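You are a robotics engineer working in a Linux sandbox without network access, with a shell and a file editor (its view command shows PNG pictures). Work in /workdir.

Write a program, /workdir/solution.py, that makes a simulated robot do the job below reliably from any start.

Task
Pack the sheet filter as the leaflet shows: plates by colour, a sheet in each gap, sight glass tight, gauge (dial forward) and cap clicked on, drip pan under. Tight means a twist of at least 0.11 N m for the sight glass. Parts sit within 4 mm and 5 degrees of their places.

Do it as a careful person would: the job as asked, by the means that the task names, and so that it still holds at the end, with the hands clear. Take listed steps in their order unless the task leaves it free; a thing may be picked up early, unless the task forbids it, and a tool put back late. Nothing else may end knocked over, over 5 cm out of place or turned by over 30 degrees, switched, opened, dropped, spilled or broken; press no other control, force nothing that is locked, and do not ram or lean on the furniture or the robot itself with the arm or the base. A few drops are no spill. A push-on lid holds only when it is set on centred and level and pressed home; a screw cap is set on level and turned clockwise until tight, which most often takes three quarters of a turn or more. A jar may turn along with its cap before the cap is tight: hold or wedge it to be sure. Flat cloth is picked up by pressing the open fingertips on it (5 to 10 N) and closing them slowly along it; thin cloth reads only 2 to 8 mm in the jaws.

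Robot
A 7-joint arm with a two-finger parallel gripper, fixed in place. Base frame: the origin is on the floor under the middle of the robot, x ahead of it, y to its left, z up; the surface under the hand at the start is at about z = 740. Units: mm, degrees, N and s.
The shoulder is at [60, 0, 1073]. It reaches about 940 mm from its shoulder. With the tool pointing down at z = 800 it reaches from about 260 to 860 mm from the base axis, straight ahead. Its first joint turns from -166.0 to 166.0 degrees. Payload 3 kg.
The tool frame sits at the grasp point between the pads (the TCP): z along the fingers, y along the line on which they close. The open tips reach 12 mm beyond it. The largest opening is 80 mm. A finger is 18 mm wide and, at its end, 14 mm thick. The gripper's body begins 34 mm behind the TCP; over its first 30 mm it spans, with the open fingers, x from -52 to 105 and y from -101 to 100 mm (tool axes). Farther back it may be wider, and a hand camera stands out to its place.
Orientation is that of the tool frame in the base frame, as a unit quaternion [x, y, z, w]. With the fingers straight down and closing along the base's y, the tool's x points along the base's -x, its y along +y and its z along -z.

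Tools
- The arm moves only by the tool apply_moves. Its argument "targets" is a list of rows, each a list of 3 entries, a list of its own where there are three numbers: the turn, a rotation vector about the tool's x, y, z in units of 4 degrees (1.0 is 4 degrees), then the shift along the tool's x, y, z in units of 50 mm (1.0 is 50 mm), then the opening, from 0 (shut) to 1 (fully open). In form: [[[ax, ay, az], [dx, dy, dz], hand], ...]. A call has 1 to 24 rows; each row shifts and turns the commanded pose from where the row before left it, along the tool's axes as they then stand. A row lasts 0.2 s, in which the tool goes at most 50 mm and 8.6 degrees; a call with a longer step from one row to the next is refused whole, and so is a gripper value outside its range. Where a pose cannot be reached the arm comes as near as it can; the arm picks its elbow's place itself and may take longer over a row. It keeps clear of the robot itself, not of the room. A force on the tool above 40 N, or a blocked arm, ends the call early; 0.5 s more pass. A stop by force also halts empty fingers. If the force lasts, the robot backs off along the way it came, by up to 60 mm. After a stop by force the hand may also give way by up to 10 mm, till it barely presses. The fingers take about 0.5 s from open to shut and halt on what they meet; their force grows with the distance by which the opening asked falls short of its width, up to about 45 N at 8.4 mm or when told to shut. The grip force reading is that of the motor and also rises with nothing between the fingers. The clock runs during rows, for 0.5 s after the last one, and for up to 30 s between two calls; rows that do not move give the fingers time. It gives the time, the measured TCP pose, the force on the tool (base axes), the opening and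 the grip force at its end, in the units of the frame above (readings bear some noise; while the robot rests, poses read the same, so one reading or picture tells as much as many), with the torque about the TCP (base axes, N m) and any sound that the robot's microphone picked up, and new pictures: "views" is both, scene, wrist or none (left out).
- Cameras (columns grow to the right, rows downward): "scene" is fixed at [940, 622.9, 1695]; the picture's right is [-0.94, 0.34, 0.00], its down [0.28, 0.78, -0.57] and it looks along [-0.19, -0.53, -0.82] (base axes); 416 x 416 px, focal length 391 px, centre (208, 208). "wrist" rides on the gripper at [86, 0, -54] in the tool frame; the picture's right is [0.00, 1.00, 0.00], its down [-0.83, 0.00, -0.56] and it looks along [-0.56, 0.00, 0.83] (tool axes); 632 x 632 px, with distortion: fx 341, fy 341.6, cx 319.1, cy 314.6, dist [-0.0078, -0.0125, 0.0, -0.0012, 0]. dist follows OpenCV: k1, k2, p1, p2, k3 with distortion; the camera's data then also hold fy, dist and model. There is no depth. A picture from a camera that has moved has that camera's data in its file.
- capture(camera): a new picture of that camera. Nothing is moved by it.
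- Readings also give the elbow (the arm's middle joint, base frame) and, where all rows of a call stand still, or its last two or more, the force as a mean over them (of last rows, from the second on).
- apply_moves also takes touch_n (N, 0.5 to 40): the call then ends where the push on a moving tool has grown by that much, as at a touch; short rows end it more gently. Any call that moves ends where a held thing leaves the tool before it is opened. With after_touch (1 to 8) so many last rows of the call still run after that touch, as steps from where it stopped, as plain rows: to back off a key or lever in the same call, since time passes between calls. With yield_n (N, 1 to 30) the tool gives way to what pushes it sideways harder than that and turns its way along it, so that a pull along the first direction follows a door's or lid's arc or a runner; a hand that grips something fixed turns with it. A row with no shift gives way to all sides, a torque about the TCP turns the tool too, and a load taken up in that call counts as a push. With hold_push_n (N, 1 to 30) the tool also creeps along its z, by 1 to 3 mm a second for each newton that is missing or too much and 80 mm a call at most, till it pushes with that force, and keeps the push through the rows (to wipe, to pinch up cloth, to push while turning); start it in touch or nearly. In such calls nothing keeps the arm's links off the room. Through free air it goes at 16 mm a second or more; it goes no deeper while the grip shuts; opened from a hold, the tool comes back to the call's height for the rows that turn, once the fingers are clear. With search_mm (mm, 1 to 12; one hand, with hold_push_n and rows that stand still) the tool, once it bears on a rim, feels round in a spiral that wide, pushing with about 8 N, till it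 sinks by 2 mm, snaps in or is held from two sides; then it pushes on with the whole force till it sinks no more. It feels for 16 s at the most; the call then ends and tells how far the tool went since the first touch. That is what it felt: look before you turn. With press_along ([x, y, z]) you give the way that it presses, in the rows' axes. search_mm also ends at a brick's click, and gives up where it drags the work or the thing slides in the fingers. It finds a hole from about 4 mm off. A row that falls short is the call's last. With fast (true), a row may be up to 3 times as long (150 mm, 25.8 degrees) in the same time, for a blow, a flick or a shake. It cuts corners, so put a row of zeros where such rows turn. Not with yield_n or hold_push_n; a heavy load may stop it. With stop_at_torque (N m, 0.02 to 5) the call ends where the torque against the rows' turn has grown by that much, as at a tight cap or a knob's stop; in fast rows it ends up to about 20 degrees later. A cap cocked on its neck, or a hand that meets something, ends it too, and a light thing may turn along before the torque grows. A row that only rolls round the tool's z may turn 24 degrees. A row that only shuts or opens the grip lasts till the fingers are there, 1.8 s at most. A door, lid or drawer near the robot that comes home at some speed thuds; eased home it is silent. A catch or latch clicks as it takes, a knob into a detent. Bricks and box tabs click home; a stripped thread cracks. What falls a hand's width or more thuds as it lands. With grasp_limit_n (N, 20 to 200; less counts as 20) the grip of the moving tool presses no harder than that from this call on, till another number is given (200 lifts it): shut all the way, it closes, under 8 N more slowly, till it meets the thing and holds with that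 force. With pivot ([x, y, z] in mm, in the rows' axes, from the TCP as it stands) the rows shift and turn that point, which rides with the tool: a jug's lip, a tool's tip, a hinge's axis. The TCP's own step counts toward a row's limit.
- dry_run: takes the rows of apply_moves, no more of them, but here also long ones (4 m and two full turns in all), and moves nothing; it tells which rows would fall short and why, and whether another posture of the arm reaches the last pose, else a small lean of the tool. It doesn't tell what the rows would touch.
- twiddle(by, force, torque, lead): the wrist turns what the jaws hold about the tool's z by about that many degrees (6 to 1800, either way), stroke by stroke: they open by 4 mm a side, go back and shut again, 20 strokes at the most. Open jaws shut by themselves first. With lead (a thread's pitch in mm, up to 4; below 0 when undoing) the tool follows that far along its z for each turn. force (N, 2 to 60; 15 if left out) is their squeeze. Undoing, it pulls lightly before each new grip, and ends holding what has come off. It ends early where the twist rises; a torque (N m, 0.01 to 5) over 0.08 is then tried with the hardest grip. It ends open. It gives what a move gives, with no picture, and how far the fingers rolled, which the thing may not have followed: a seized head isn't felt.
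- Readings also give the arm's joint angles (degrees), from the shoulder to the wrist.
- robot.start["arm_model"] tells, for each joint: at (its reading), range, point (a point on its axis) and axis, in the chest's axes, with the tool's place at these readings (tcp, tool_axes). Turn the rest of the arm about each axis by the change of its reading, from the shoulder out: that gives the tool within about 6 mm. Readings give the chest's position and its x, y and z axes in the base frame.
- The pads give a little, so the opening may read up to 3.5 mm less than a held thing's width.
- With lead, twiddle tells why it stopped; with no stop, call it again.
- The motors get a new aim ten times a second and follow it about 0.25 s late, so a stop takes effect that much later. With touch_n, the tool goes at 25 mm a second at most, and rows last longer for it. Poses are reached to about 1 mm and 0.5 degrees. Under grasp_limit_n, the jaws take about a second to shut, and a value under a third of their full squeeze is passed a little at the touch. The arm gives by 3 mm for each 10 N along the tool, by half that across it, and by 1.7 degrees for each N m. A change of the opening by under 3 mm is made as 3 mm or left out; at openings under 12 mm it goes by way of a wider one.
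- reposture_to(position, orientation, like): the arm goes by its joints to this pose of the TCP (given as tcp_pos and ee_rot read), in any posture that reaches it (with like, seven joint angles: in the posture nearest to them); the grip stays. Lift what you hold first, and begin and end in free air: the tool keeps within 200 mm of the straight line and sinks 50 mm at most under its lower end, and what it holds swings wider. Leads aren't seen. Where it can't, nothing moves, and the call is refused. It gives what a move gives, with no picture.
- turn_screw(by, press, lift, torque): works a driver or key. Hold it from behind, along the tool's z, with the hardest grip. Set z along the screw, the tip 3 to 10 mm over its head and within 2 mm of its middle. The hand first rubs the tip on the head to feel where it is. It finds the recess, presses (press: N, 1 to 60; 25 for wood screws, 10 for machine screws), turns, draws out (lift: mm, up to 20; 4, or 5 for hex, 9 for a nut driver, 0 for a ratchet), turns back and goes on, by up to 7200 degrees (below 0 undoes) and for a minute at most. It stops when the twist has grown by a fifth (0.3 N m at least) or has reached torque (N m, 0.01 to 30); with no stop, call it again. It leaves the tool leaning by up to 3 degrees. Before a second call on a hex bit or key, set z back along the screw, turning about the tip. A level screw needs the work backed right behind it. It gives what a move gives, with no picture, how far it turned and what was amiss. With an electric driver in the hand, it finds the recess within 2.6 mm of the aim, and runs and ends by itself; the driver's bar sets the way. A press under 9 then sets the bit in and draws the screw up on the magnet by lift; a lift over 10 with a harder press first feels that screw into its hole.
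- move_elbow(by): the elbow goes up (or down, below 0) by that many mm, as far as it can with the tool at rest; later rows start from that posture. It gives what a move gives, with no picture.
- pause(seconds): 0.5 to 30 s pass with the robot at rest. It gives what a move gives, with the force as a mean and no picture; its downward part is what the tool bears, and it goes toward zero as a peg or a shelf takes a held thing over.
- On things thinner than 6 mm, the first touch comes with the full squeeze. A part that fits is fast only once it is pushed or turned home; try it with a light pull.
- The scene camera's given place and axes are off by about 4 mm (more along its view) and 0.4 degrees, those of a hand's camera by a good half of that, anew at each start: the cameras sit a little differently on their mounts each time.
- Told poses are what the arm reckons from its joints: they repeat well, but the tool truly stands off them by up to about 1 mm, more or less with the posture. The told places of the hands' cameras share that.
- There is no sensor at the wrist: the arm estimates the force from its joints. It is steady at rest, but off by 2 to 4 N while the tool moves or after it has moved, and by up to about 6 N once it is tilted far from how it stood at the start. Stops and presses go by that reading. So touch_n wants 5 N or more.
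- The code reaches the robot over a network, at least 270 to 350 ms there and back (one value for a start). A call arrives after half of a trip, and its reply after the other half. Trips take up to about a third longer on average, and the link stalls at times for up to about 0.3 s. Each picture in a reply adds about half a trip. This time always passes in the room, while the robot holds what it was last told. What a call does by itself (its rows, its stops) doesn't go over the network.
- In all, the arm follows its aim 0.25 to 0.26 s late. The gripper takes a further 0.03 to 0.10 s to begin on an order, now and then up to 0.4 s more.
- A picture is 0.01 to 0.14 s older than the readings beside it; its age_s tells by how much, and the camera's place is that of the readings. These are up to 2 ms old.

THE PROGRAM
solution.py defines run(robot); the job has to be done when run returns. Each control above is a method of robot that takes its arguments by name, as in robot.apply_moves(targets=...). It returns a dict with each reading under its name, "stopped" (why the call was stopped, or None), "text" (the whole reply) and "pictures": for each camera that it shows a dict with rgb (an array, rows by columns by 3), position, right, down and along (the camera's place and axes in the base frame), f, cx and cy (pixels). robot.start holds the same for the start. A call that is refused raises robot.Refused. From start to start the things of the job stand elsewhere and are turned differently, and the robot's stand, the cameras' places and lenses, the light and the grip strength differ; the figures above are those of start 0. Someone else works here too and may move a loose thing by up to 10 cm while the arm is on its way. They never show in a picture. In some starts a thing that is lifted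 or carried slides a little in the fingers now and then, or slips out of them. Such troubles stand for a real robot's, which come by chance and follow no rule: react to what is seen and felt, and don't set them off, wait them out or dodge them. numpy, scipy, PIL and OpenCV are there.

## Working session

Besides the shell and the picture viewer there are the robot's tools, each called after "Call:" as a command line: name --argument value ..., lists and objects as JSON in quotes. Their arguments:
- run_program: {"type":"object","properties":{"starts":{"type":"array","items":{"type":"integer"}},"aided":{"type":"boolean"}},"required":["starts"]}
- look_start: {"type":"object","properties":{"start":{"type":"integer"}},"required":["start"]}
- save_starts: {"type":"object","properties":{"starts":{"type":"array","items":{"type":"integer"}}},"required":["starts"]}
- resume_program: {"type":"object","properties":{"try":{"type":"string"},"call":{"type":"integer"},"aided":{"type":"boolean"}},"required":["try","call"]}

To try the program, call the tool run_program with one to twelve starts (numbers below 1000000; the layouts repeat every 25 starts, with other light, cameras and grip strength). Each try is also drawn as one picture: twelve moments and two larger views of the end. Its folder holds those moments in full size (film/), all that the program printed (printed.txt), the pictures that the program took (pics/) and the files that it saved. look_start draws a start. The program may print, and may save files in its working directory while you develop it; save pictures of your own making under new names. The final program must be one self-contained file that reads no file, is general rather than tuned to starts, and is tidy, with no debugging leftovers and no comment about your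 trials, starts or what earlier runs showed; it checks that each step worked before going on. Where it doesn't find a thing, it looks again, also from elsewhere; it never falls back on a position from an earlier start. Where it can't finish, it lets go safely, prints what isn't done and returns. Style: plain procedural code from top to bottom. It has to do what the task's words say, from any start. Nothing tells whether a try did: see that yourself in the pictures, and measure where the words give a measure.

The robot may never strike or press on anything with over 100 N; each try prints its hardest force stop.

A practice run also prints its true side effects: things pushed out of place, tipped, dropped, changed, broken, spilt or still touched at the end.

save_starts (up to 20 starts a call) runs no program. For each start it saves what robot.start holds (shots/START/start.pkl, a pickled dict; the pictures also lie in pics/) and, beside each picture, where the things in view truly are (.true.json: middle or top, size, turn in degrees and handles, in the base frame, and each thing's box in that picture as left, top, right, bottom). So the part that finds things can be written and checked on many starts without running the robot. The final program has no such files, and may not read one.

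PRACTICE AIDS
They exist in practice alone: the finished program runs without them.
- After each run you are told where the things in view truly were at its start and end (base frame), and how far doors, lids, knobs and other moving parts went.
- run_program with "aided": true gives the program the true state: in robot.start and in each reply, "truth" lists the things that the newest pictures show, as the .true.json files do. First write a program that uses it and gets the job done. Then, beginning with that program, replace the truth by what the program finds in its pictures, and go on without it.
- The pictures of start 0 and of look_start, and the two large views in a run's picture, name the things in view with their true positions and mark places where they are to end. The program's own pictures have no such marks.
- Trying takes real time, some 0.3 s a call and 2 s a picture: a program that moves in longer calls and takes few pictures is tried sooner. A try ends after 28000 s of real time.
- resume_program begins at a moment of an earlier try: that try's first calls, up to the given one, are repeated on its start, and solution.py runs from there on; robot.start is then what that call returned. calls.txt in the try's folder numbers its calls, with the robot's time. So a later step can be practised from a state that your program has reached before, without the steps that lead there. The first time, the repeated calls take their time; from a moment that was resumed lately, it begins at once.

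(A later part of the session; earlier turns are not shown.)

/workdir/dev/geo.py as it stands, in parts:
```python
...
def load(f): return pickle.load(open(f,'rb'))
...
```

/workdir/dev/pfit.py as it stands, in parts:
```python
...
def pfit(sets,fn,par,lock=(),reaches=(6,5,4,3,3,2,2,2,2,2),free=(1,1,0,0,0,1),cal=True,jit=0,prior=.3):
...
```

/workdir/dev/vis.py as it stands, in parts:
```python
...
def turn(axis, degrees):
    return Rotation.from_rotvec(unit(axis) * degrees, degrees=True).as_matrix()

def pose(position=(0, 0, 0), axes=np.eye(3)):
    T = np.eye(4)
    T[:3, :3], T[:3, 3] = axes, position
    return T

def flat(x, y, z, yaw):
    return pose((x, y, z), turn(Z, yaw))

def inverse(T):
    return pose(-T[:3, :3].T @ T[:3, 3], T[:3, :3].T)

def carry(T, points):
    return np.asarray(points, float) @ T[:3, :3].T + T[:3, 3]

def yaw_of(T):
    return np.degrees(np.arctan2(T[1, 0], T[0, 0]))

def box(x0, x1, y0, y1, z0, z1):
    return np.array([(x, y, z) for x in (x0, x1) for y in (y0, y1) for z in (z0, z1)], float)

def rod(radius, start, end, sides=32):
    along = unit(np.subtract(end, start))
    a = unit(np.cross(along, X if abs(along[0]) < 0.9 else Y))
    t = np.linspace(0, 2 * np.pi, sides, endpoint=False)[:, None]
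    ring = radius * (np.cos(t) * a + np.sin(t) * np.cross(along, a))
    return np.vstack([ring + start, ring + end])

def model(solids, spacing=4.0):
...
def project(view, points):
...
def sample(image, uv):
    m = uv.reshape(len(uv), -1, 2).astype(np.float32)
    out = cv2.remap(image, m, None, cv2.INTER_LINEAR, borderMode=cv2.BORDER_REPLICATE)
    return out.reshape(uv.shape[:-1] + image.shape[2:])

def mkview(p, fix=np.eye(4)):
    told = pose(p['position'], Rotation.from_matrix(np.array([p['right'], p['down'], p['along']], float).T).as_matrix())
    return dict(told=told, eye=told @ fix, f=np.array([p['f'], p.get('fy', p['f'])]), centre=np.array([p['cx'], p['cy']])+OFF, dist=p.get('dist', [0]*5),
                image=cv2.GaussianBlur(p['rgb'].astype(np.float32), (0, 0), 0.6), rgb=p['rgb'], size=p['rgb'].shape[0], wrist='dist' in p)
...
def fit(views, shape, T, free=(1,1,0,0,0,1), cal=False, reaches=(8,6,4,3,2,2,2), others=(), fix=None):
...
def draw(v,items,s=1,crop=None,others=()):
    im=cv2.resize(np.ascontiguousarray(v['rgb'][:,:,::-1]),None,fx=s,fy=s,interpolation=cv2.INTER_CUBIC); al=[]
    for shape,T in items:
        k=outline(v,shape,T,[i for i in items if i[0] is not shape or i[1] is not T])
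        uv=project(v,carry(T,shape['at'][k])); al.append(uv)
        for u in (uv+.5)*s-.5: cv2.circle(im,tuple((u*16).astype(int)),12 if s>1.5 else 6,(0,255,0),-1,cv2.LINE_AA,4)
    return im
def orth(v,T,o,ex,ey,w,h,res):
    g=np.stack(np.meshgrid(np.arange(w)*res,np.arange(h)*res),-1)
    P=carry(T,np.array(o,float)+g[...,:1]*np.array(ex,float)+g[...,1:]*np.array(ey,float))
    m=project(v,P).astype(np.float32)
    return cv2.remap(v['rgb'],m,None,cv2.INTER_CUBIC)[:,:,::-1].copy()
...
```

View /workdir/view/t.png

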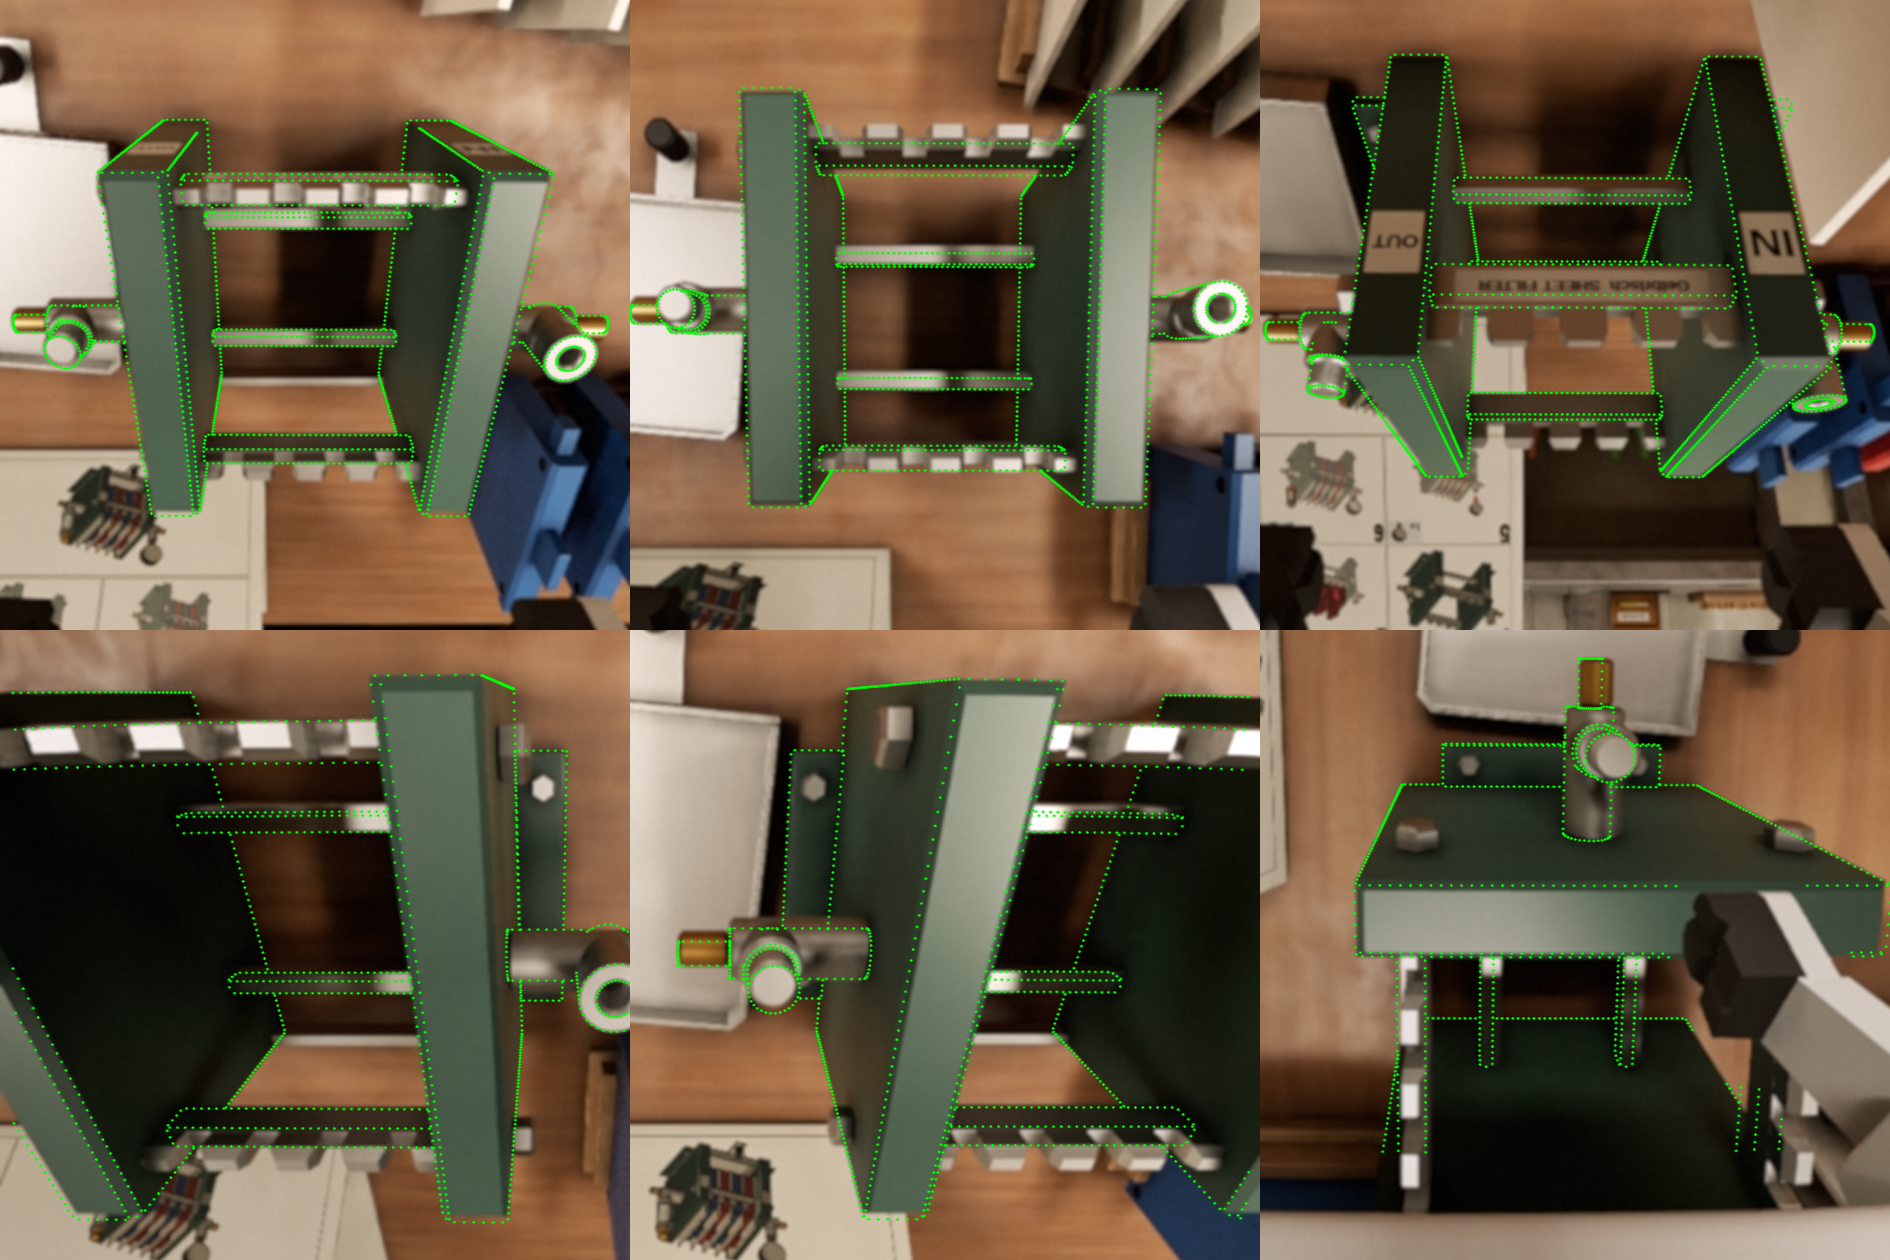

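```bash
cd /workdir/dev; cat > m3.py <<'EOF'
from pfit import *
import pickle
st=pickle.load(open('st2.pkl','rb')); V=st[0]['V']
G=[mkview(load(f'../runs/006_start9/g{i}.pkl')) for i in range(10)]
def frame(xi,xo,w,h,xc,xd,wc,hc,ri,ro,rb,rt,b0,b1,bb,bt,fx,fy,ft,pr,pz,px,nr,nx,sx,sr,sh,hr,ux,ur,uh,tr,th,tw,tm,tw2,ti,to,tt,k0,k1,kh):
    S=[box(s*xi,s*xo,-w,w,0,hc) for s in (-1,1)]+[np.vstack([box(s*xi,s*xo,-w,w,hc-1,hc),box(s*xc,s*xd,-wc,wc,hc,h)]) for s in (-1,1)]
    S=[np.vstack([S[0],S[2][8:]]),np.vstack([S[1],S[3][8:]])]
    for s in (-1,1):
        S+=[box(-xi,xi,s*ri,s*ro,rb,rt),box(-xi,xi,s*b0,s*b1,bb,bt),box(s*xo,s*fx,-fy,fy,0,ft),rod(pr,(s*xo,0,pz),(s*px,0,pz)),rod(nr,(s*px,0,pz),(s*nx,0,pz))]
        S+=[np.vstack([box(x-tw,x+tw,s*ri,s*ro,rt,tm),box(x-tw2,x+tw2,s*ti,s*ro,tm,tt)]) for x in (-26,0,26)]
    return S+[box(-xi,xi,k0,k1,0,kh),rod(sr,(-sx,0,pz),(-sx,0,sh)),rod(hr,(-sx,0,sh-1),(-sx,0,sh+.05)),rod(ur,(ux,0,pz),(ux,0,uh)),rod(tr,(ux,0,uh),(ux,0,th))]
par=dict(xi=55.,xo=79,w=80,h=145,xc=58.5,xd=78,wc=78,hc=140,ri=62,ro=72,rb=100,rt=116,b0=31,b1=39,bb=30,bt=40,fx=101,fy=57,ft=5.5,pr=11,pz=92,px=128,nr=6,nx=146,sx=114,sr=11.5,sh=128,hr=6,ux=114,ur=11,uh=108,tr=7.5,th=122,tw=8,tm=124,tw2=6,ti=65,to=72,tt=131,k0=73,k1=78,kh=12)
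par,F=pfit(st,frame,par,reaches=(3,3,2,2,2,2,2,2))
f9=pickle.load(open('fix.pkl','rb'))[1]
def plate(t,w,h,hc,tc,ew,et,e0,e1,tw,tt,th):
    return [np.vstack([box(-t,t,-w,w,0,hc),box(-tc,tc,-w,w,hc,h)]),box(-et,et,-ew,ew,e0,e1),box(-tt,tt,-tw,tw,h,th)]
def rack(**k): return [s+[x,0,0] for x in (-75,-25,25,75) for s in plate(**k)]
sets=[dict(V=[V[i] for i in (0,1,3,4,5)],T=flat(793.5,282,750,-90.3),fix=st[0]['fix'],others=[(F,st[0]['T'])]),dict(V=G[:2]+G[3:4],T=flat(760,342.2,750,-69),fix=f9)]
pp,P=pfit(sets,rack,dict(t=10.,w=60,h=104,hc=98,tc=7,ew=76,et=4,e0=82,e1=94,tw=18,tt=4,th=126),cal=False,reaches=(6,6,5,4,3,3,2,2,2))
a=[draw(G[0],[(P,sets[1]['T'])],2.2)[380:960,380:1010],draw(G[1],[(P,sets[1]['T'])],2.2)[320:900,420:1050],draw(V[5],[(P,sets[0]['T'])],2)[:580,630:1260]]
b=[draw(V[3],[(F,st[0]['T'])],2)[80:660,200:830],draw(V[2],[(F,st[0]['T'])],2)[240:820,380:1010],draw(V[3],[(P,sets[0]['T'])],2.2)[500:1080,750:1380]]
cv2.imwrite('../view/t.png',np.vstack([np.hstack(a),np.hstack(b)]))
EOF
time python3 m3.py
```

```text
{'xi': 55.3, 'xo': 79.1, 'w': 79.9, 'h': 144.3, 'xc': 58.1, 'xd': 77.4, 'wc': 77.1, 'hc': 141.1, 'ri': 63.4, 'ro': 71.7, 'rb': 99.7, 'rt': 115.8, 'b0': 32.1, 'b1': 37.9, 'bb': 28.7, 'bt': 39.8, 'fx': 101.2, 'fy': 57.6, 'ft': 5.6, 'pr': 8.8, 'pz': 91.8, 'px': 127.7, 'nr': 4.2, 'nx': 146.0, 'sx': 114.0, 'sr': 11.2, 'sh': 128.5, 'hr': 6.0, 'ux': 114.1, 'ur': 10.2, 'uh': 108.6, 'tr': 8.3, 'th': 123.0, 'tw': 8.2, 'tm': 127.2, 'tw2': 6.0, 'ti': 66.3, 'to': 72.0, 'tt': 131.5, 'k0': 73.9, 'k1': 74.0, 'kh': 14.6}
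good 0.58 med 0.31
[661.65  65.51 740.  ] [  0.     0.   -89.92] fix [-1.41 -1.31  0.37] [-0.1  -0.16 -0.19]
{'t': 9.8, 'w': 59.3, 'h': 104.5, 'hc': 101.2, 'tc': 6.9, 'ew': 76.0, 'et': 4.2, 'e0': 82.0, 'e1': 93.4, 'tw': 14.3, 'tt': 3.2, 'th': 125.8}
good 0.77 med 0.271
[792.66 283.01 750.  ] [  0.     0.   -89.67] fix [-1.41 -1.31  0.37] [-0.1  -0.16 -0.19]
[759.93 341.86 750.  ] [  0.     0.   -68.97] fix [0.7  0.44 0.23] [ 0.18 -0.05  0.15]
real	0m4.180s
user	0m6.212s
sys	0m0.188s
```

View /workdir/view/t.png

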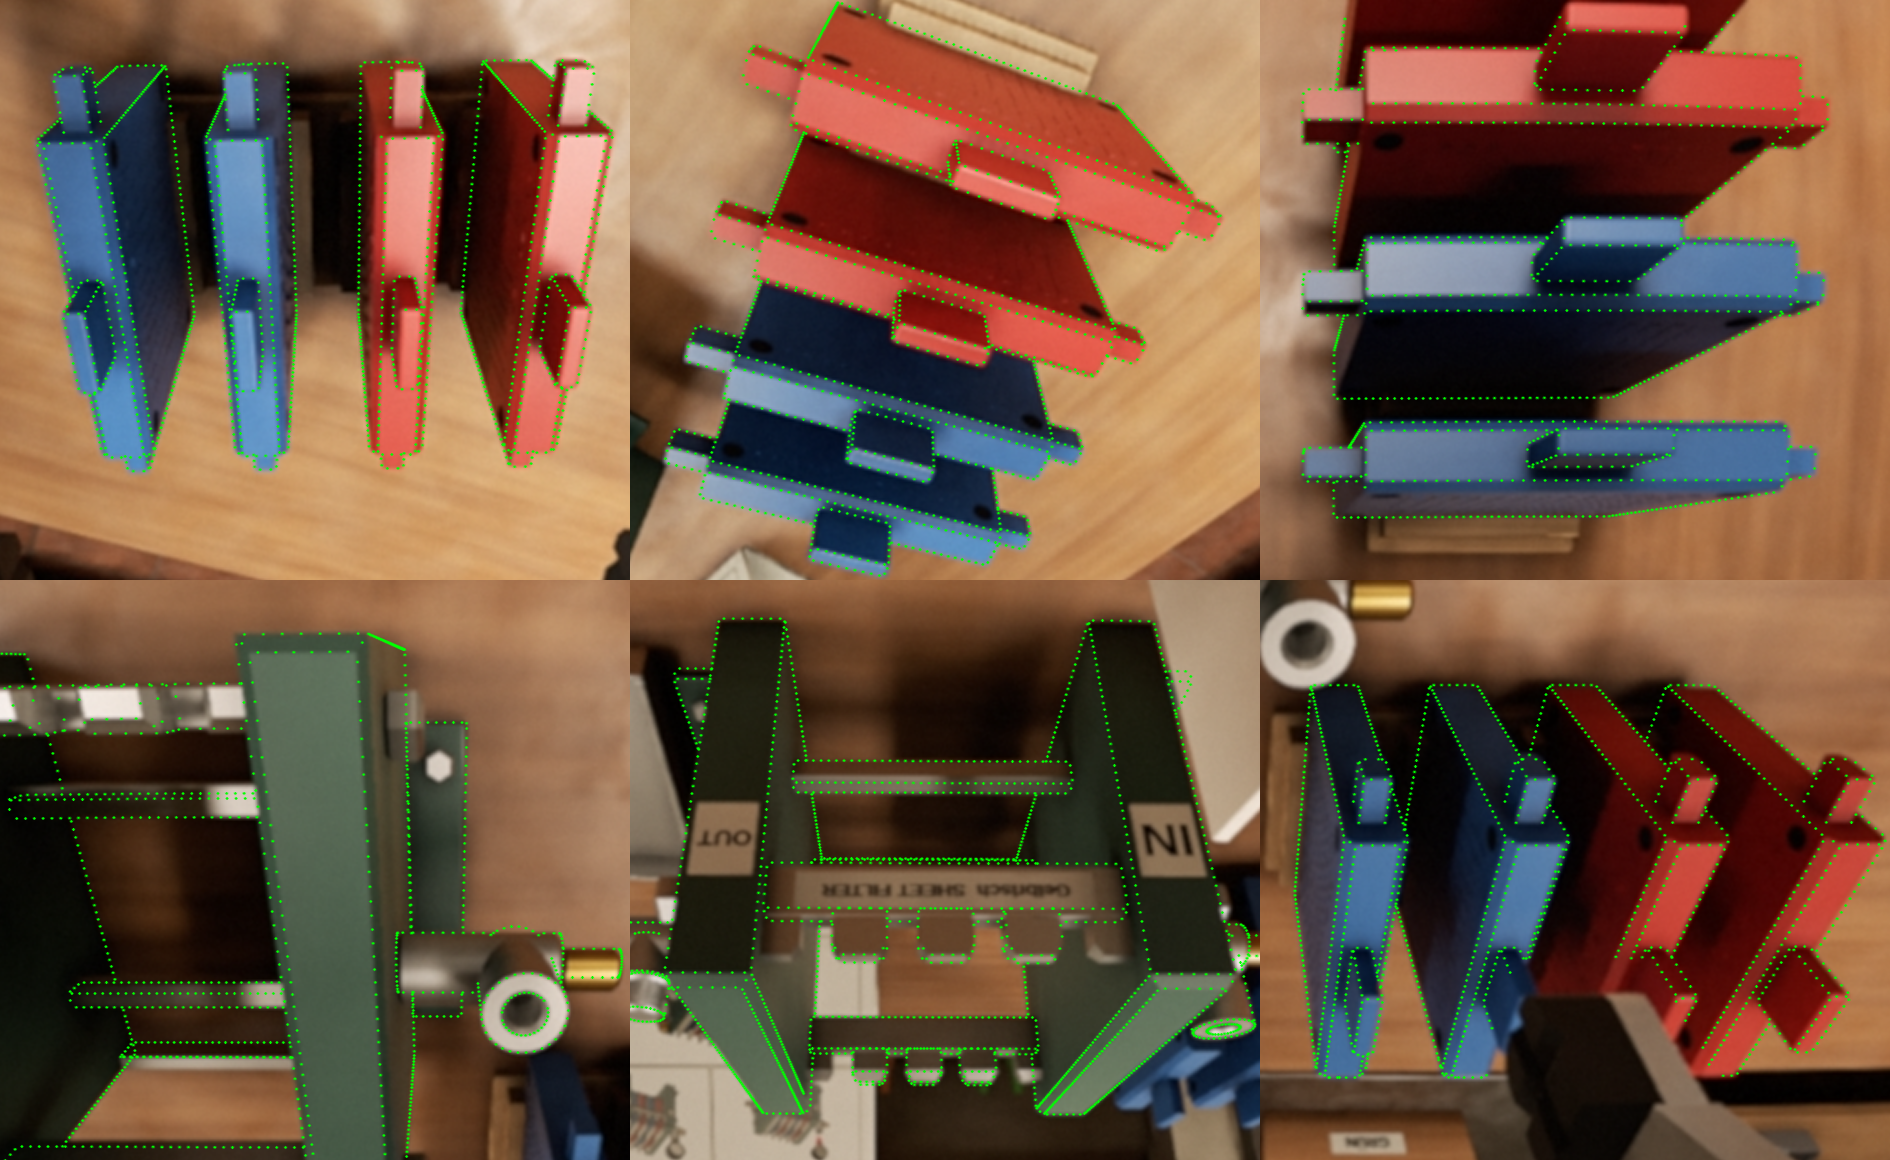

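```bash
cd /workdir/dev; cat > m4.py <<'EOF'
from pfit import *
import geo,pickle
st=pickle.load(open('st2.pkl','rb')); V=st[0]['V']; f2=pose((-1.41,-1.31,.37),Rotation.from_rotvec([-.1,-.16,-.19],degrees=True).as_matrix())
G=[mkview(load(f'../runs/006_start9/g{i}.pkl')) for i in range(10)]
f9=pickle.load(open('fix.pkl','rb'))[1]
def pan(w,wi,y0,y1,c,h,tw,ty,th,kr,ky,kh):
    o=np.array([(-w,y0),(w,y0),(w,y1-c),(w-c,y1),(c-w,y1),(-w,y1-c)]); t=w-wi
    i=np.array([(-wi,y0+t),(wi,y0+t),(wi,y1-c-t*.4),(w-c-t*.4,y1-t),(c-w+t*.4,y1-t),(-wi,y1-c-t*.4)])
    walls=[np.array([(*p,z) for p in (o[k],o[k-1],i[k],i[k-1]) for z in (0,h)]) for k in range(6)]
    return walls+[box(-tw,tw,ty,y0,0,th),rod(kr,(0,ky,th),(0,ky,kh))]
s1=[dict(V=[V[i] for i in (0,1,6,7,8)],T=flat(636,-99,740,-95),fix=f2),dict(V=G[4:9],T=flat(619,-124,740,73),fix=f9)]
pp,P=pfit(s1,pan,dict(w=52.,wi=50,y0=-47,y1=93,c=8,h=16,tw=11,ty=-93,th=2,kr=8,ky=-80,kh=30),cal=False,reaches=(8,8,6,6,5,4,3,3,2,2,2))
def gauge(r,t,cz,rd,sr,s1,hr,h0,h1,nr):
    return [rod(r,(0,-t,cz),(0,t,cz)),rod(rd,(0,-t-.05,cz),(0,-t+1,cz)),rod(sr,(0,0,0),(0,0,h0)),rod(hr,(0,0,h0),(0,0,h1),6),rod(nr,(0,0,h1),(0,0,cz-r))]
def lying(c,yaw,tilt,h,roll=0):
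    R=turn(Z,yaw)@turn(Y,tilt)@turn(Z,roll); return pose(np.array(c)-R[:,2]*h,R)
s2=[dict(V=[V[i] for i in (0,1,6,8)],T=flat(607,-215,752,-108),fix=f2),dict(V=G[4:10],T=lying((594,-254,752),73,91,38.5,90),fix=f9,free=(1,)*6)]
gp,GA=pfit(s2,gauge,dict(r=25.,t=11,cz=52,rd=23,sr=5,s1=0,hr=9,h0=14,h1=21,nr=5),cal=False,reaches=(8,8,6,6,5,4,3,3,2,2,2),lock=('cz',))
def glass(r,r2,h0,h1,h2,rg,nr,nh):
    return [rod(r,(0,0,0),(0,0,h0)),rod(rg,(0,0,h0),(0,0,h1)),rod(r2,(0,0,h1),(0,0,h2)),rod(nr,(0,0,h2),(0,0,nh))]
s3=[dict(V=[V[i] for i in (0,1,6,7,8)],T=lying((701,-240,764),-13,90,39),fix=f2,free=(1,1,0,0,0,1)),dict(V=G[4:10],T=lying((713,-286,776),0,69,39),fix=f9,free=(1,)*6)]
gp,GL=pfit(s3,glass,dict(r=16.,r2=16,h0=15,h1=58,h2=66,rg=13,nr=4,nh=78),cal=False,reaches=(10,8,8,6,6,5,4,3,3,2,2,2))
def board(w,l,h,r,y,bh,hr): return [box(-w,w,-l,l,0,h),rod(r,(0,y,h),(0,y,bh)),rod(hr,(0,y,bh-1),(0,y,bh+.05))]
s4=[dict(V=G[4:10],T=flat(659,-297,740,-79),fix=f9,others=[(GA,s2[1]['T']),(GL,s3[1]['T'])])]
bp,B=pfit(s4,board,dict(w=28.,l=105,h=8,r=14,y=-72,bh=24,hr=6),cal=False,reaches=(8,6,5,4,3,2,2))
I9=[(P,s1[1]['T']),(GA,s2[1]['T']),(GL,s3[1]['T']),(B,s4[0]['T'])]; I2=[(P,s1[0]['T']),(GA,s2[0]['T']),(GL,s3[0]['T'])]
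a=[draw(G[4],I9,2)[280:880,280:910],draw(G[8],I9,1.8)[150:750,70:700],draw(G[7],I9,1.5)[:600,200:830]]
b=[draw(V[8],I2,1.9)[30:630,430:1060],draw(V[6],I2,1.8)[:600,10:640],draw(G[9],I9,1.8)[100:700,420:1050]]
cv2.imwrite('../view/t.png',np.vstack([np.hstack(a),np.hstack(b)]))
EOF
time python3 m4.py 2>&1 | grep -v Warn
```

```text
{'w': 52.0, 'wi': 52.0, 'y0': -46.1, 'y1': 93.0, 'c': 9.4, 'h': 18.6, 'tw': 11.8, 'ty': -92.7, 'th': 3.5, 'kr': 8.7, 'ky': -81.2, 'kh': 28.5}
good 0.65 med 0.358
[635.7  -98.52 740.  ] [  0.     0.   -94.98] fix [-1.41 -1.31  0.37] [-0.1  -0.16 -0.19]
[ 618.97 -124.03  740.  ] [ 0.    0.   72.77] fix [0.7  0.44 0.23] [ 0.18 -0.05  0.15]
{'r': 24.3, 't': 10.7, 'cz': 52.0, 'rd': 22.7, 'sr': 2.9, 's1': 0.0, 'hr': 8.8, 'h0': 13.4, 'h1': 20.8, 'nr': 3.3}
good 0.62 med 0.499
[ 607.08 -214.74  752.  ] [   0.     0.  -108.4] fix [-1.41 -1.31  0.37] [-0.1  -0.16 -0.19]
[ 582.66 -291.35  753.68] [ 93.35   6.44 163.96] fix [0.7  0.44 0.23] [ 0.18 -0.05  0.15]
{'r': 15.9, 'r2': 15.8, 'h0': 12.8, 'h1': 56.5, 'h2': 65.2, 'rg': 14.0, 'nr': 3.4, 'nh': 77.7}
good 0.71 med 0.337
[ 662.32 -238.28  764.  ] [ 2.23 90.    0.  ] fix [-1.41 -1.31  0.37] [-0.1  -0.16 -0.19]
[ 677.62 -293.65  763.01] [-66.64  28.3  -67.19] fix [0.7  0.44 0.23] [ 0.18 -0.05  0.15]
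{'w': 27.6, 'l': 104.5, 'h': 7.7, 'r': 13.7, 'y': -72.1, 'bh': 23.4, 'hr': 5.2}
good 0.71 med 0.295
[ 658.56 -297.46  740.  ] [  0.     0.   -78.76] fix [0.7  0.44 0.23] [ 0.18 -0.05  0.15]
real	0m2.309s
user	0m3.043s
sys	0m0.123s
```

View /workdir/view/t.png

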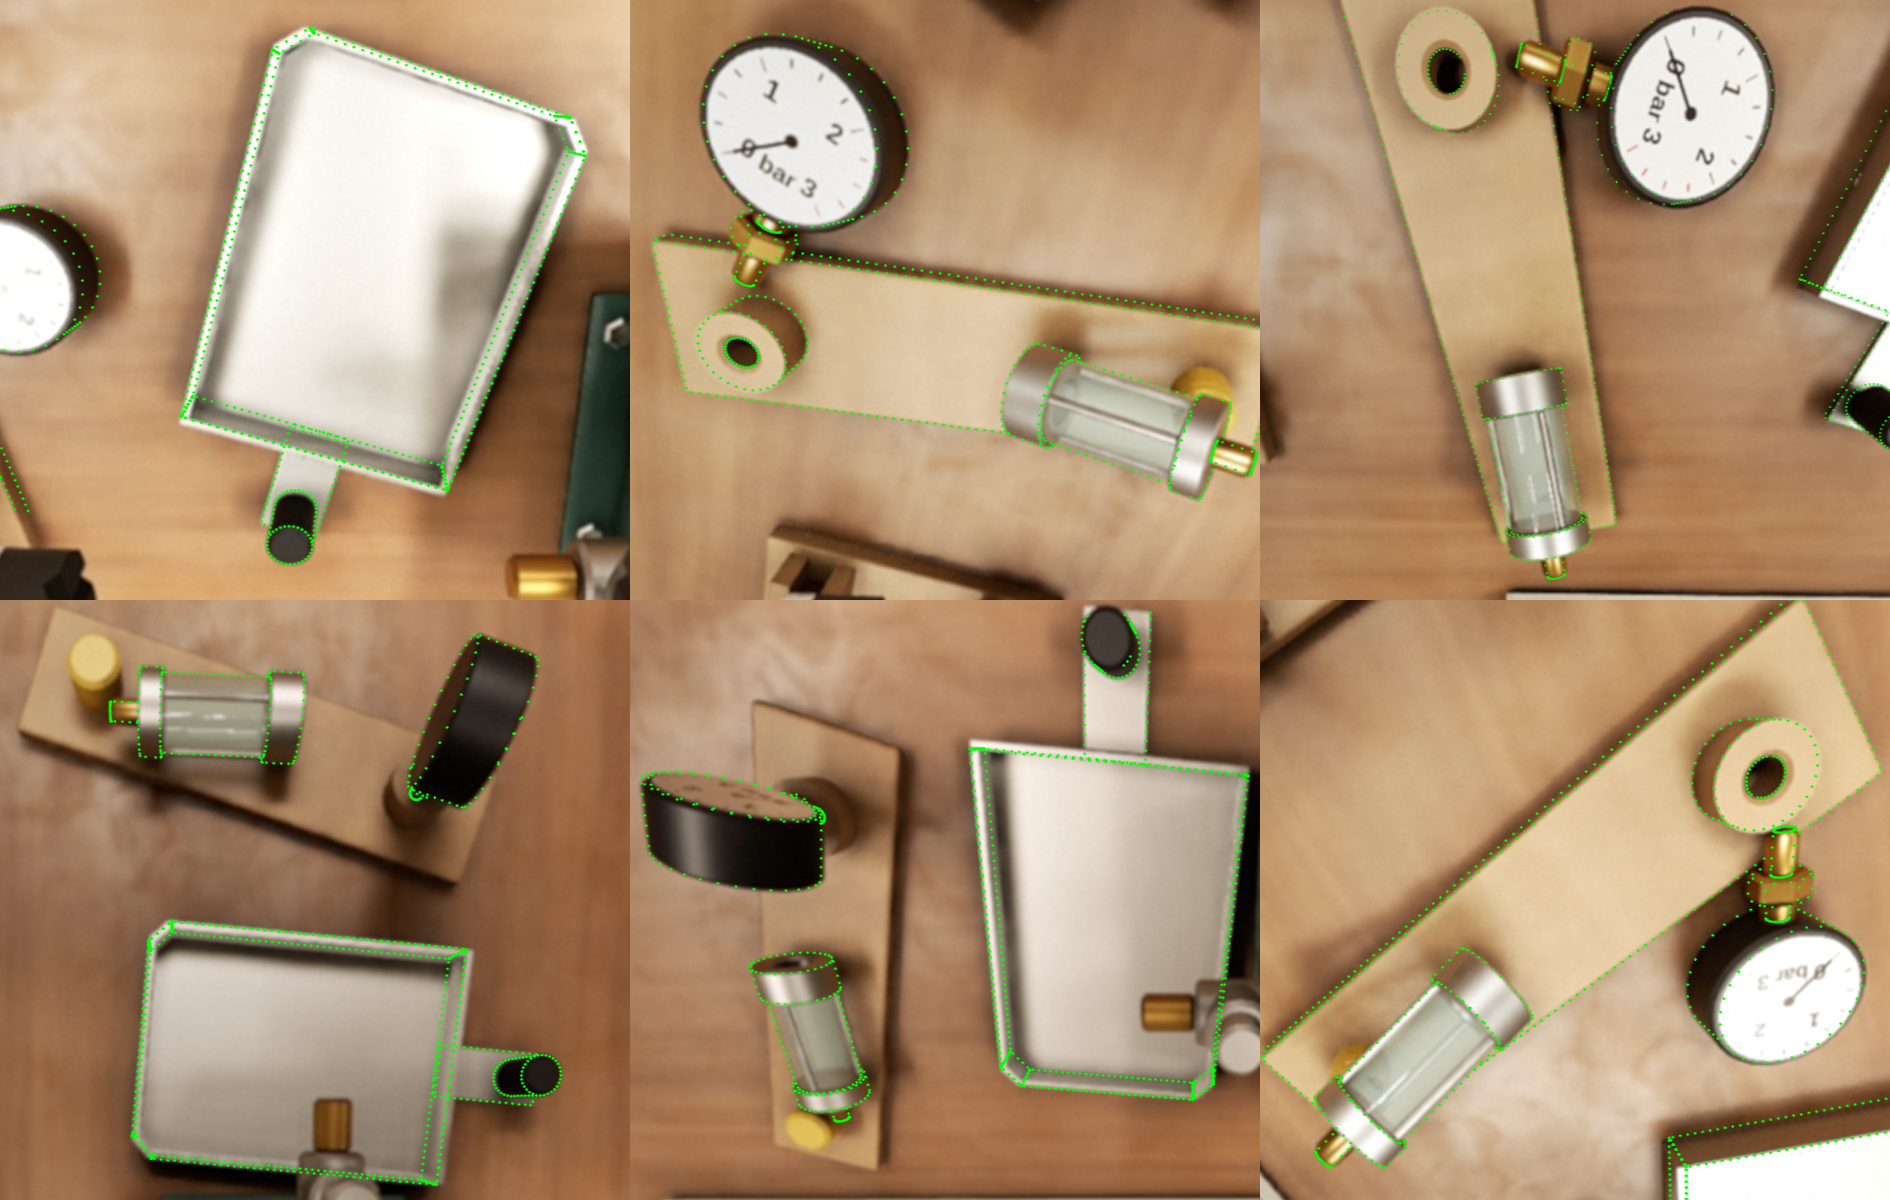

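```bash
cd /workdir
cd dev; cat > fr.py <<'EOF'
from pfit import *
import pickle,json,time
F=model([box(s*55,s*79,-80,80,0,142) for s in (-1,1)]+[box(-55,55,s*63,s*72,100,125) for s in (-1,1)])
out={}
for s in range(25):
    d=pickle.load(open(f'../shots/{s}/start.pkl','rb')); v=mkview(d['pictures']['scene'])
    im=cv2.GaussianBlur(v['rgb'].astype(np.float32),(0,0),1)+3; R,G,B=im[...,0],im[...,1],im[...,2]
    m=((G>R*1.03)&(G>B*.95)&(B>G*.55)).astype(np.float32)
    g=np.stack(np.meshgrid(np.arange(200,1000,8),np.arange(-700,700,8)),-1).reshape(-1,2); g=g[np.hypot(*g.T)<900]
    pos=np.array([(x,y,z) for x in (-67,67) for y in (-70,-25,25,70) for z in (20,80,135)]); neg=np.array([(150*np.cos(a),150*np.sin(a),60) for a in np.arange(12)*np.pi/6])
    best=(-9,)
    for yaw in range(0,180,5):
        P=np.r_[pos,neg]@turn(Z,yaw).T+np.c_[g,np.full(len(g),740)][:,None]; e=sample(m,project(v,P)); sc=e[:,:len(pos)].mean(1)-e[:,len(pos):].mean(1)
        if sc.max()>best[0]: best=(sc.max(),*g[sc.argmax()],yaw)
    T,_,q=fit([v],F,flat(best[1],best[2],740,best[3]),reaches=(6,5,4,3,2,2))
    tr={}
    for c in ('scene','wrist'):
        for t in json.load(open(f'../shots/{s}/pics/000_{c}.true.json'))['things']: tr[t['name']]=t
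    if carry(inverse(T),tr['drip pan']['centre'])[0]<0: T=T@flat(0,0,0,180)
    out[s]=T; L=lambda n: (np.r_[carry(inverse(T),tr[n]['centre'])[:2],(tr[n]['yaw']-yaw_of(T)+180)%360-180].astype(int) if n in tr else None)
    print(s,round(best[0],2),T[:2,3].astype(int),int(yaw_of(T)),int(np.hypot(T[0,3]-60,T[1,3])),q['good'],'robot',carry(inverse(T),(60,0,0))[:2].astype(int),*[n[:4]+str(L(n)) for n in ('leaflet','outlet plate','filter sheet','drip pan','pressure gauge','vent cap')])
pickle.dump(out,open('frames.pkl','wb'))
EOF
time python3 fr.py
```

```text
0 0.93 [687  85] 90 633 0.81 robot [-82 628] leaf[236 236   1] outl[-188  178    7] filt[-194 -153  -13] drip[ 227 -103  -14] pres[ 367 -151  -14] vent[403  -8 -14]
1 0.75 [648 -57] 90 591 0.76 robot [ 60 588] leaf[160 221   3] outl[-218  174   27] filt[-175  -59   29] drip[213 -97  21] pres[ 432 -103  -21] vent[418   6  80]
2 0.74 [671  54] -84 613 0.53 robot [  -5 -613] leafNone outl[-139  136   -5] filt[ -92 -187  -13] drip[149 -50 -10] pres[262 -90 -23] vent[321  44 -23]
3 0.86 [539 137] 90 498 0.82 robot [-137  479] leafNone outl[-198   91  -18] filt[-242 -142  -35] drip[178 -11  19] pres[359 -68  10] vent[332  75  10]
4 0.8 [585 143] 89 545 0.79 robot [-145  525] leafNone outl[-162  168   17] filt[-133 -168    6] drip[220 -31 -24] pres[355 -59  -3] vent[382  97 -60]
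5 0.78 [ 541 -291] 44 563 0.81 robot [-135  546] leafNone outl[-160  129   -8] filt[-109 -144   10] drip[ 197 -101  -26] pres[ 381 -103   -4] vent[392  42  -4]
6 0.8 [533  81] 89 480 0.83 robot [-83 473] leafNone outl[-197  165    7] filt[-106 -165  -26] drip[212 -33  28] pres[ 376 -116    8] vent[355  29   8]
7 0.89 [ 583 -255] 45 582 0.8 robot [-187  551] leafNone outl[-175  141   19] filt[-156 -104   15] drip[216 -82   8] pres[ 337 -180  -13] vent[370 -38 -13]
8 0.76 [643 142] 89 600 0.83 robot [-143  583] leaf[258 242   0] outl[-175  107   -8] filt[ -68 -217    0] drip[185 -86  31] pres[ 339 -150  -10] vent[367  -6 -10]
9 0.62 [673  64] -106 617 0.41 robot [ 234 -570] leafNone outl[-231   49   37] filt[ -52 -176   23] drip[195   0 179] pres[327  13  89] vent[314 157  27]
10 0.75 [596 147] 89 555 0.5 robot [-147  535] leaf[178 228   5] outl[-100  249   29] filt[-225  -68   21] drip[228 -59   3] pres[ 335 -161  -12] vent[386 -15 -48]
11 0.92 [ 611 -352] 46 654 0.54 robot [-124  642] leaf[172 194   0] outl[-150  171   27] filt[-123  -96   14] drip[ 216 -144   -6] pres[313 -98 -31] vent[384  22 -99]
12 0.69 [ 468 -437] 45 598 0.77 robot [ 26 597] leaf[226 213   1] outl[-187  158  -18] filt[-123 -169  -11] drip[ 186  -14 -137] pres[ 390 -167   16] vent[346 -27  16]
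13 0.89 [518 258] 90 526 0.45 robot [-255  460] leaf[123 223   0] outl[-242  108    1] filt[-144 -141    4] drip[154 -94 -17] pres[311 -89 -10] vent[351  39 134]
14 0.82 [ 542 -276] 45 556 0.86 robot [-144  537] leafNone outl[-181   85  -15] filt[-169 -158    0] drip[ 164 -137  -35] pres[ 394 -176 -173] vent[387 -41  28]
15 0.7 [634  39] 89 575 0.81 robot [-41 574] leaf[189 230   2] outl[-181   65  -21] filt[-123 -192  -27] drip[222 -42  -2] pres[331 -70  -7] vent[352  75  -7]
16 0.78 [ 592 -109] 90 544 0.65 robot [110 532] leaf[257 215   0] outl[-190  210   32] filt[-240 -142  -23] drip[ 215  -88 -166] pres[397 -82   6] vent[ 367   58 -130]
17 0.66 [639  32] 89 580 0.89 robot [-32 579] leaf[213 240   1] outl[-172  129    1] filt[-133 -193    1] drip[224 -81   4] pres[341 -53 -14] vent[381  87 -14]
18 0.71 [ 479 -340] 42 540 0.64 robot [-79 534] leaf[102 220   2] outl[-238  111   -1] filt[-105 -173  -17] drip[175 -28  30] pres[ 369  -34 -137] vent[308  94 144]
19 0.68 [693 135] 90 647 0.85 robot [-133  633] leaf[259 193  -1] outl[-95 211   5] filt[-258  -32  -34] drip[193 -61  -2] pres[273  70 121] vent[413  34 -27]
20 0.89 [664 -34] -89 605 0.86 robot [ -37 -603] leafNone outl[-205   91  -16] filt[-154 -211  -15] drip[184 -65  -4] pres[403 -62  17] vent[340  92  85]
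21 0.7 [594  41] 89 535 0.79 robot [-42 534] leafNone outl[-161  133    9] filt[-194  -72   16] drip[ 201 -121   14] pres[ 341 -148   -1] vent[ 361    4 -119]
22 0.87 [ 549 -423] 44 647 0.83 robot [-49 645] leafNone outl[-149  111   -1] filt[-213  -53   -9] drip[176 -96  -9] pres[390 -66   0] vent[391  80   0]
23 0.76 [ 675 -127] -81 628 0.42 robot [-214 -591] leafNone outl[-160  164  -20] filt[-144  -48    9] drip[ 170 -156    6] pres[ 299 -176  164] vent[339 -40   0]
24 0.82 [534 230] 89 527 0.83 robot [-231  473] leafNone outl[-217  144   24] filt[-190  -66   17] drip[240 -87   8] pres[ 362 -147  -10] vent[391  -2 -10]
real	0m24.152s
user	0m19.412s
sys	0m5.828s
```

```bash
cd /workdir/dev; python3 -c "
from pfit import *
import pickle
for s in (0,1,2,5,9,12,16):
    d=pickle.load(open(f'../shots/{s}/start.pkl','rb')); v=mkview(d['pictures']['wrist'])
    M=inverse(pose(d['tcp_pos'],Rotation.from_quat(d['ee_rot']).as_matrix()))@v['told']; m=d['arm_model']
    M2=inverse(pose(d['tcp_pos'],Rotation.from_matrix(np.array(m['tool_axes']).T).as_matrix()))@v['told']
    print(M[:3,3],M2[:3,3],M2[:3,2]*100,M2[:3,0]*100,v['f'],v['centre'],v['dist'])
ims=[]
for n,ex,ey in (('h0',(1,0,0),(0,0,1)),('h2',(1,0,0),(0,0,1)),('h4',(0,1,0),(0,0,1))):
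    p=load(f'../runs/006_start9/{n}.pkl'); v=mkview(p); T=pose(p['tcp'],p['Rt'])
    im=orth(v,T,np.array(ex)*(-70 if n!='h4' else -105)+[0,0,-190],ex,ey,630,630,1/3)
    for x in range(0,630,30):
        cv2.putText(im,str(x//3-(70 if n!='h4' else 105)),(x,10),0,.3,(0,0,255)); cv2.putText(im,str(x//3-190),(0,x+3),0,.3,(0,0,255))
        for y in range(0,630,30): cv2.circle(im,(x,y),1,(0,0,255),-1)
    ims.append(im)
cv2.imwrite('../view/t.png',np.hstack(ims))
"
```

```text
[ 85.5   0.2 -54.6] [ 85.49   0.17 -54.62] [-56.19   0.07  82.72] [  0.   100.    -0.09] [341.  341.6] [318.6 314.1] [-0.01 -0.01  0.   -0.    0.  ]
[ 85.8   -0.03 -54.8 ] [ 85.78  -0.08 -54.83] [-56.13   0.01  82.76] [  0.13 100.     0.08] [341.  341.6] [318.6 314.1] [-0.01 -0.01  0.   -0.    0.  ]
[ 85.9  -0.1 -54.8] [ 85.89  -0.05 -54.82] [-56.13  -0.04  82.76] [ -0.04 100.     0.03] [341.  341.6] [318.6 314.1] [-0.01 -0.01  0.   -0.    0.  ]
[ 85.9    0.01 -54.5 ] [ 85.9    0.02 -54.5 ] [-56.19  -0.03  82.72] [ -0.03 100.     0.01] [341.  341.6] [318.6 314.1] [-0.01 -0.01  0.   -0.    0.  ]
[ 85.7    0.17 -54.6 ] [ 85.68   0.05 -54.63] [-56.27  -0.08  82.67] [  0.01 100.     0.1 ] [341.  341.6] [318.6 314.1] [-0.01 -0.01  0.   -0.    0.  ]
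[ 85.6   0.4 -54.6] [ 85.59   0.34 -54.61] [-56.2    0.05  82.71] [  0.06 100.    -0.01] [341.  341.6] [318.6 314.1] [-0.01 -0.01  0.   -0.    0.  ]
[ 85.81  -0.3  -54.43] [ 85.81  -0.28 -54.43] [-56.11   0.02  82.78] [  0.02 100.    -0.01] [341.  341.6] [318.6 314.1] [-0.01 -0.01  0.   -0.    0.  ]
```

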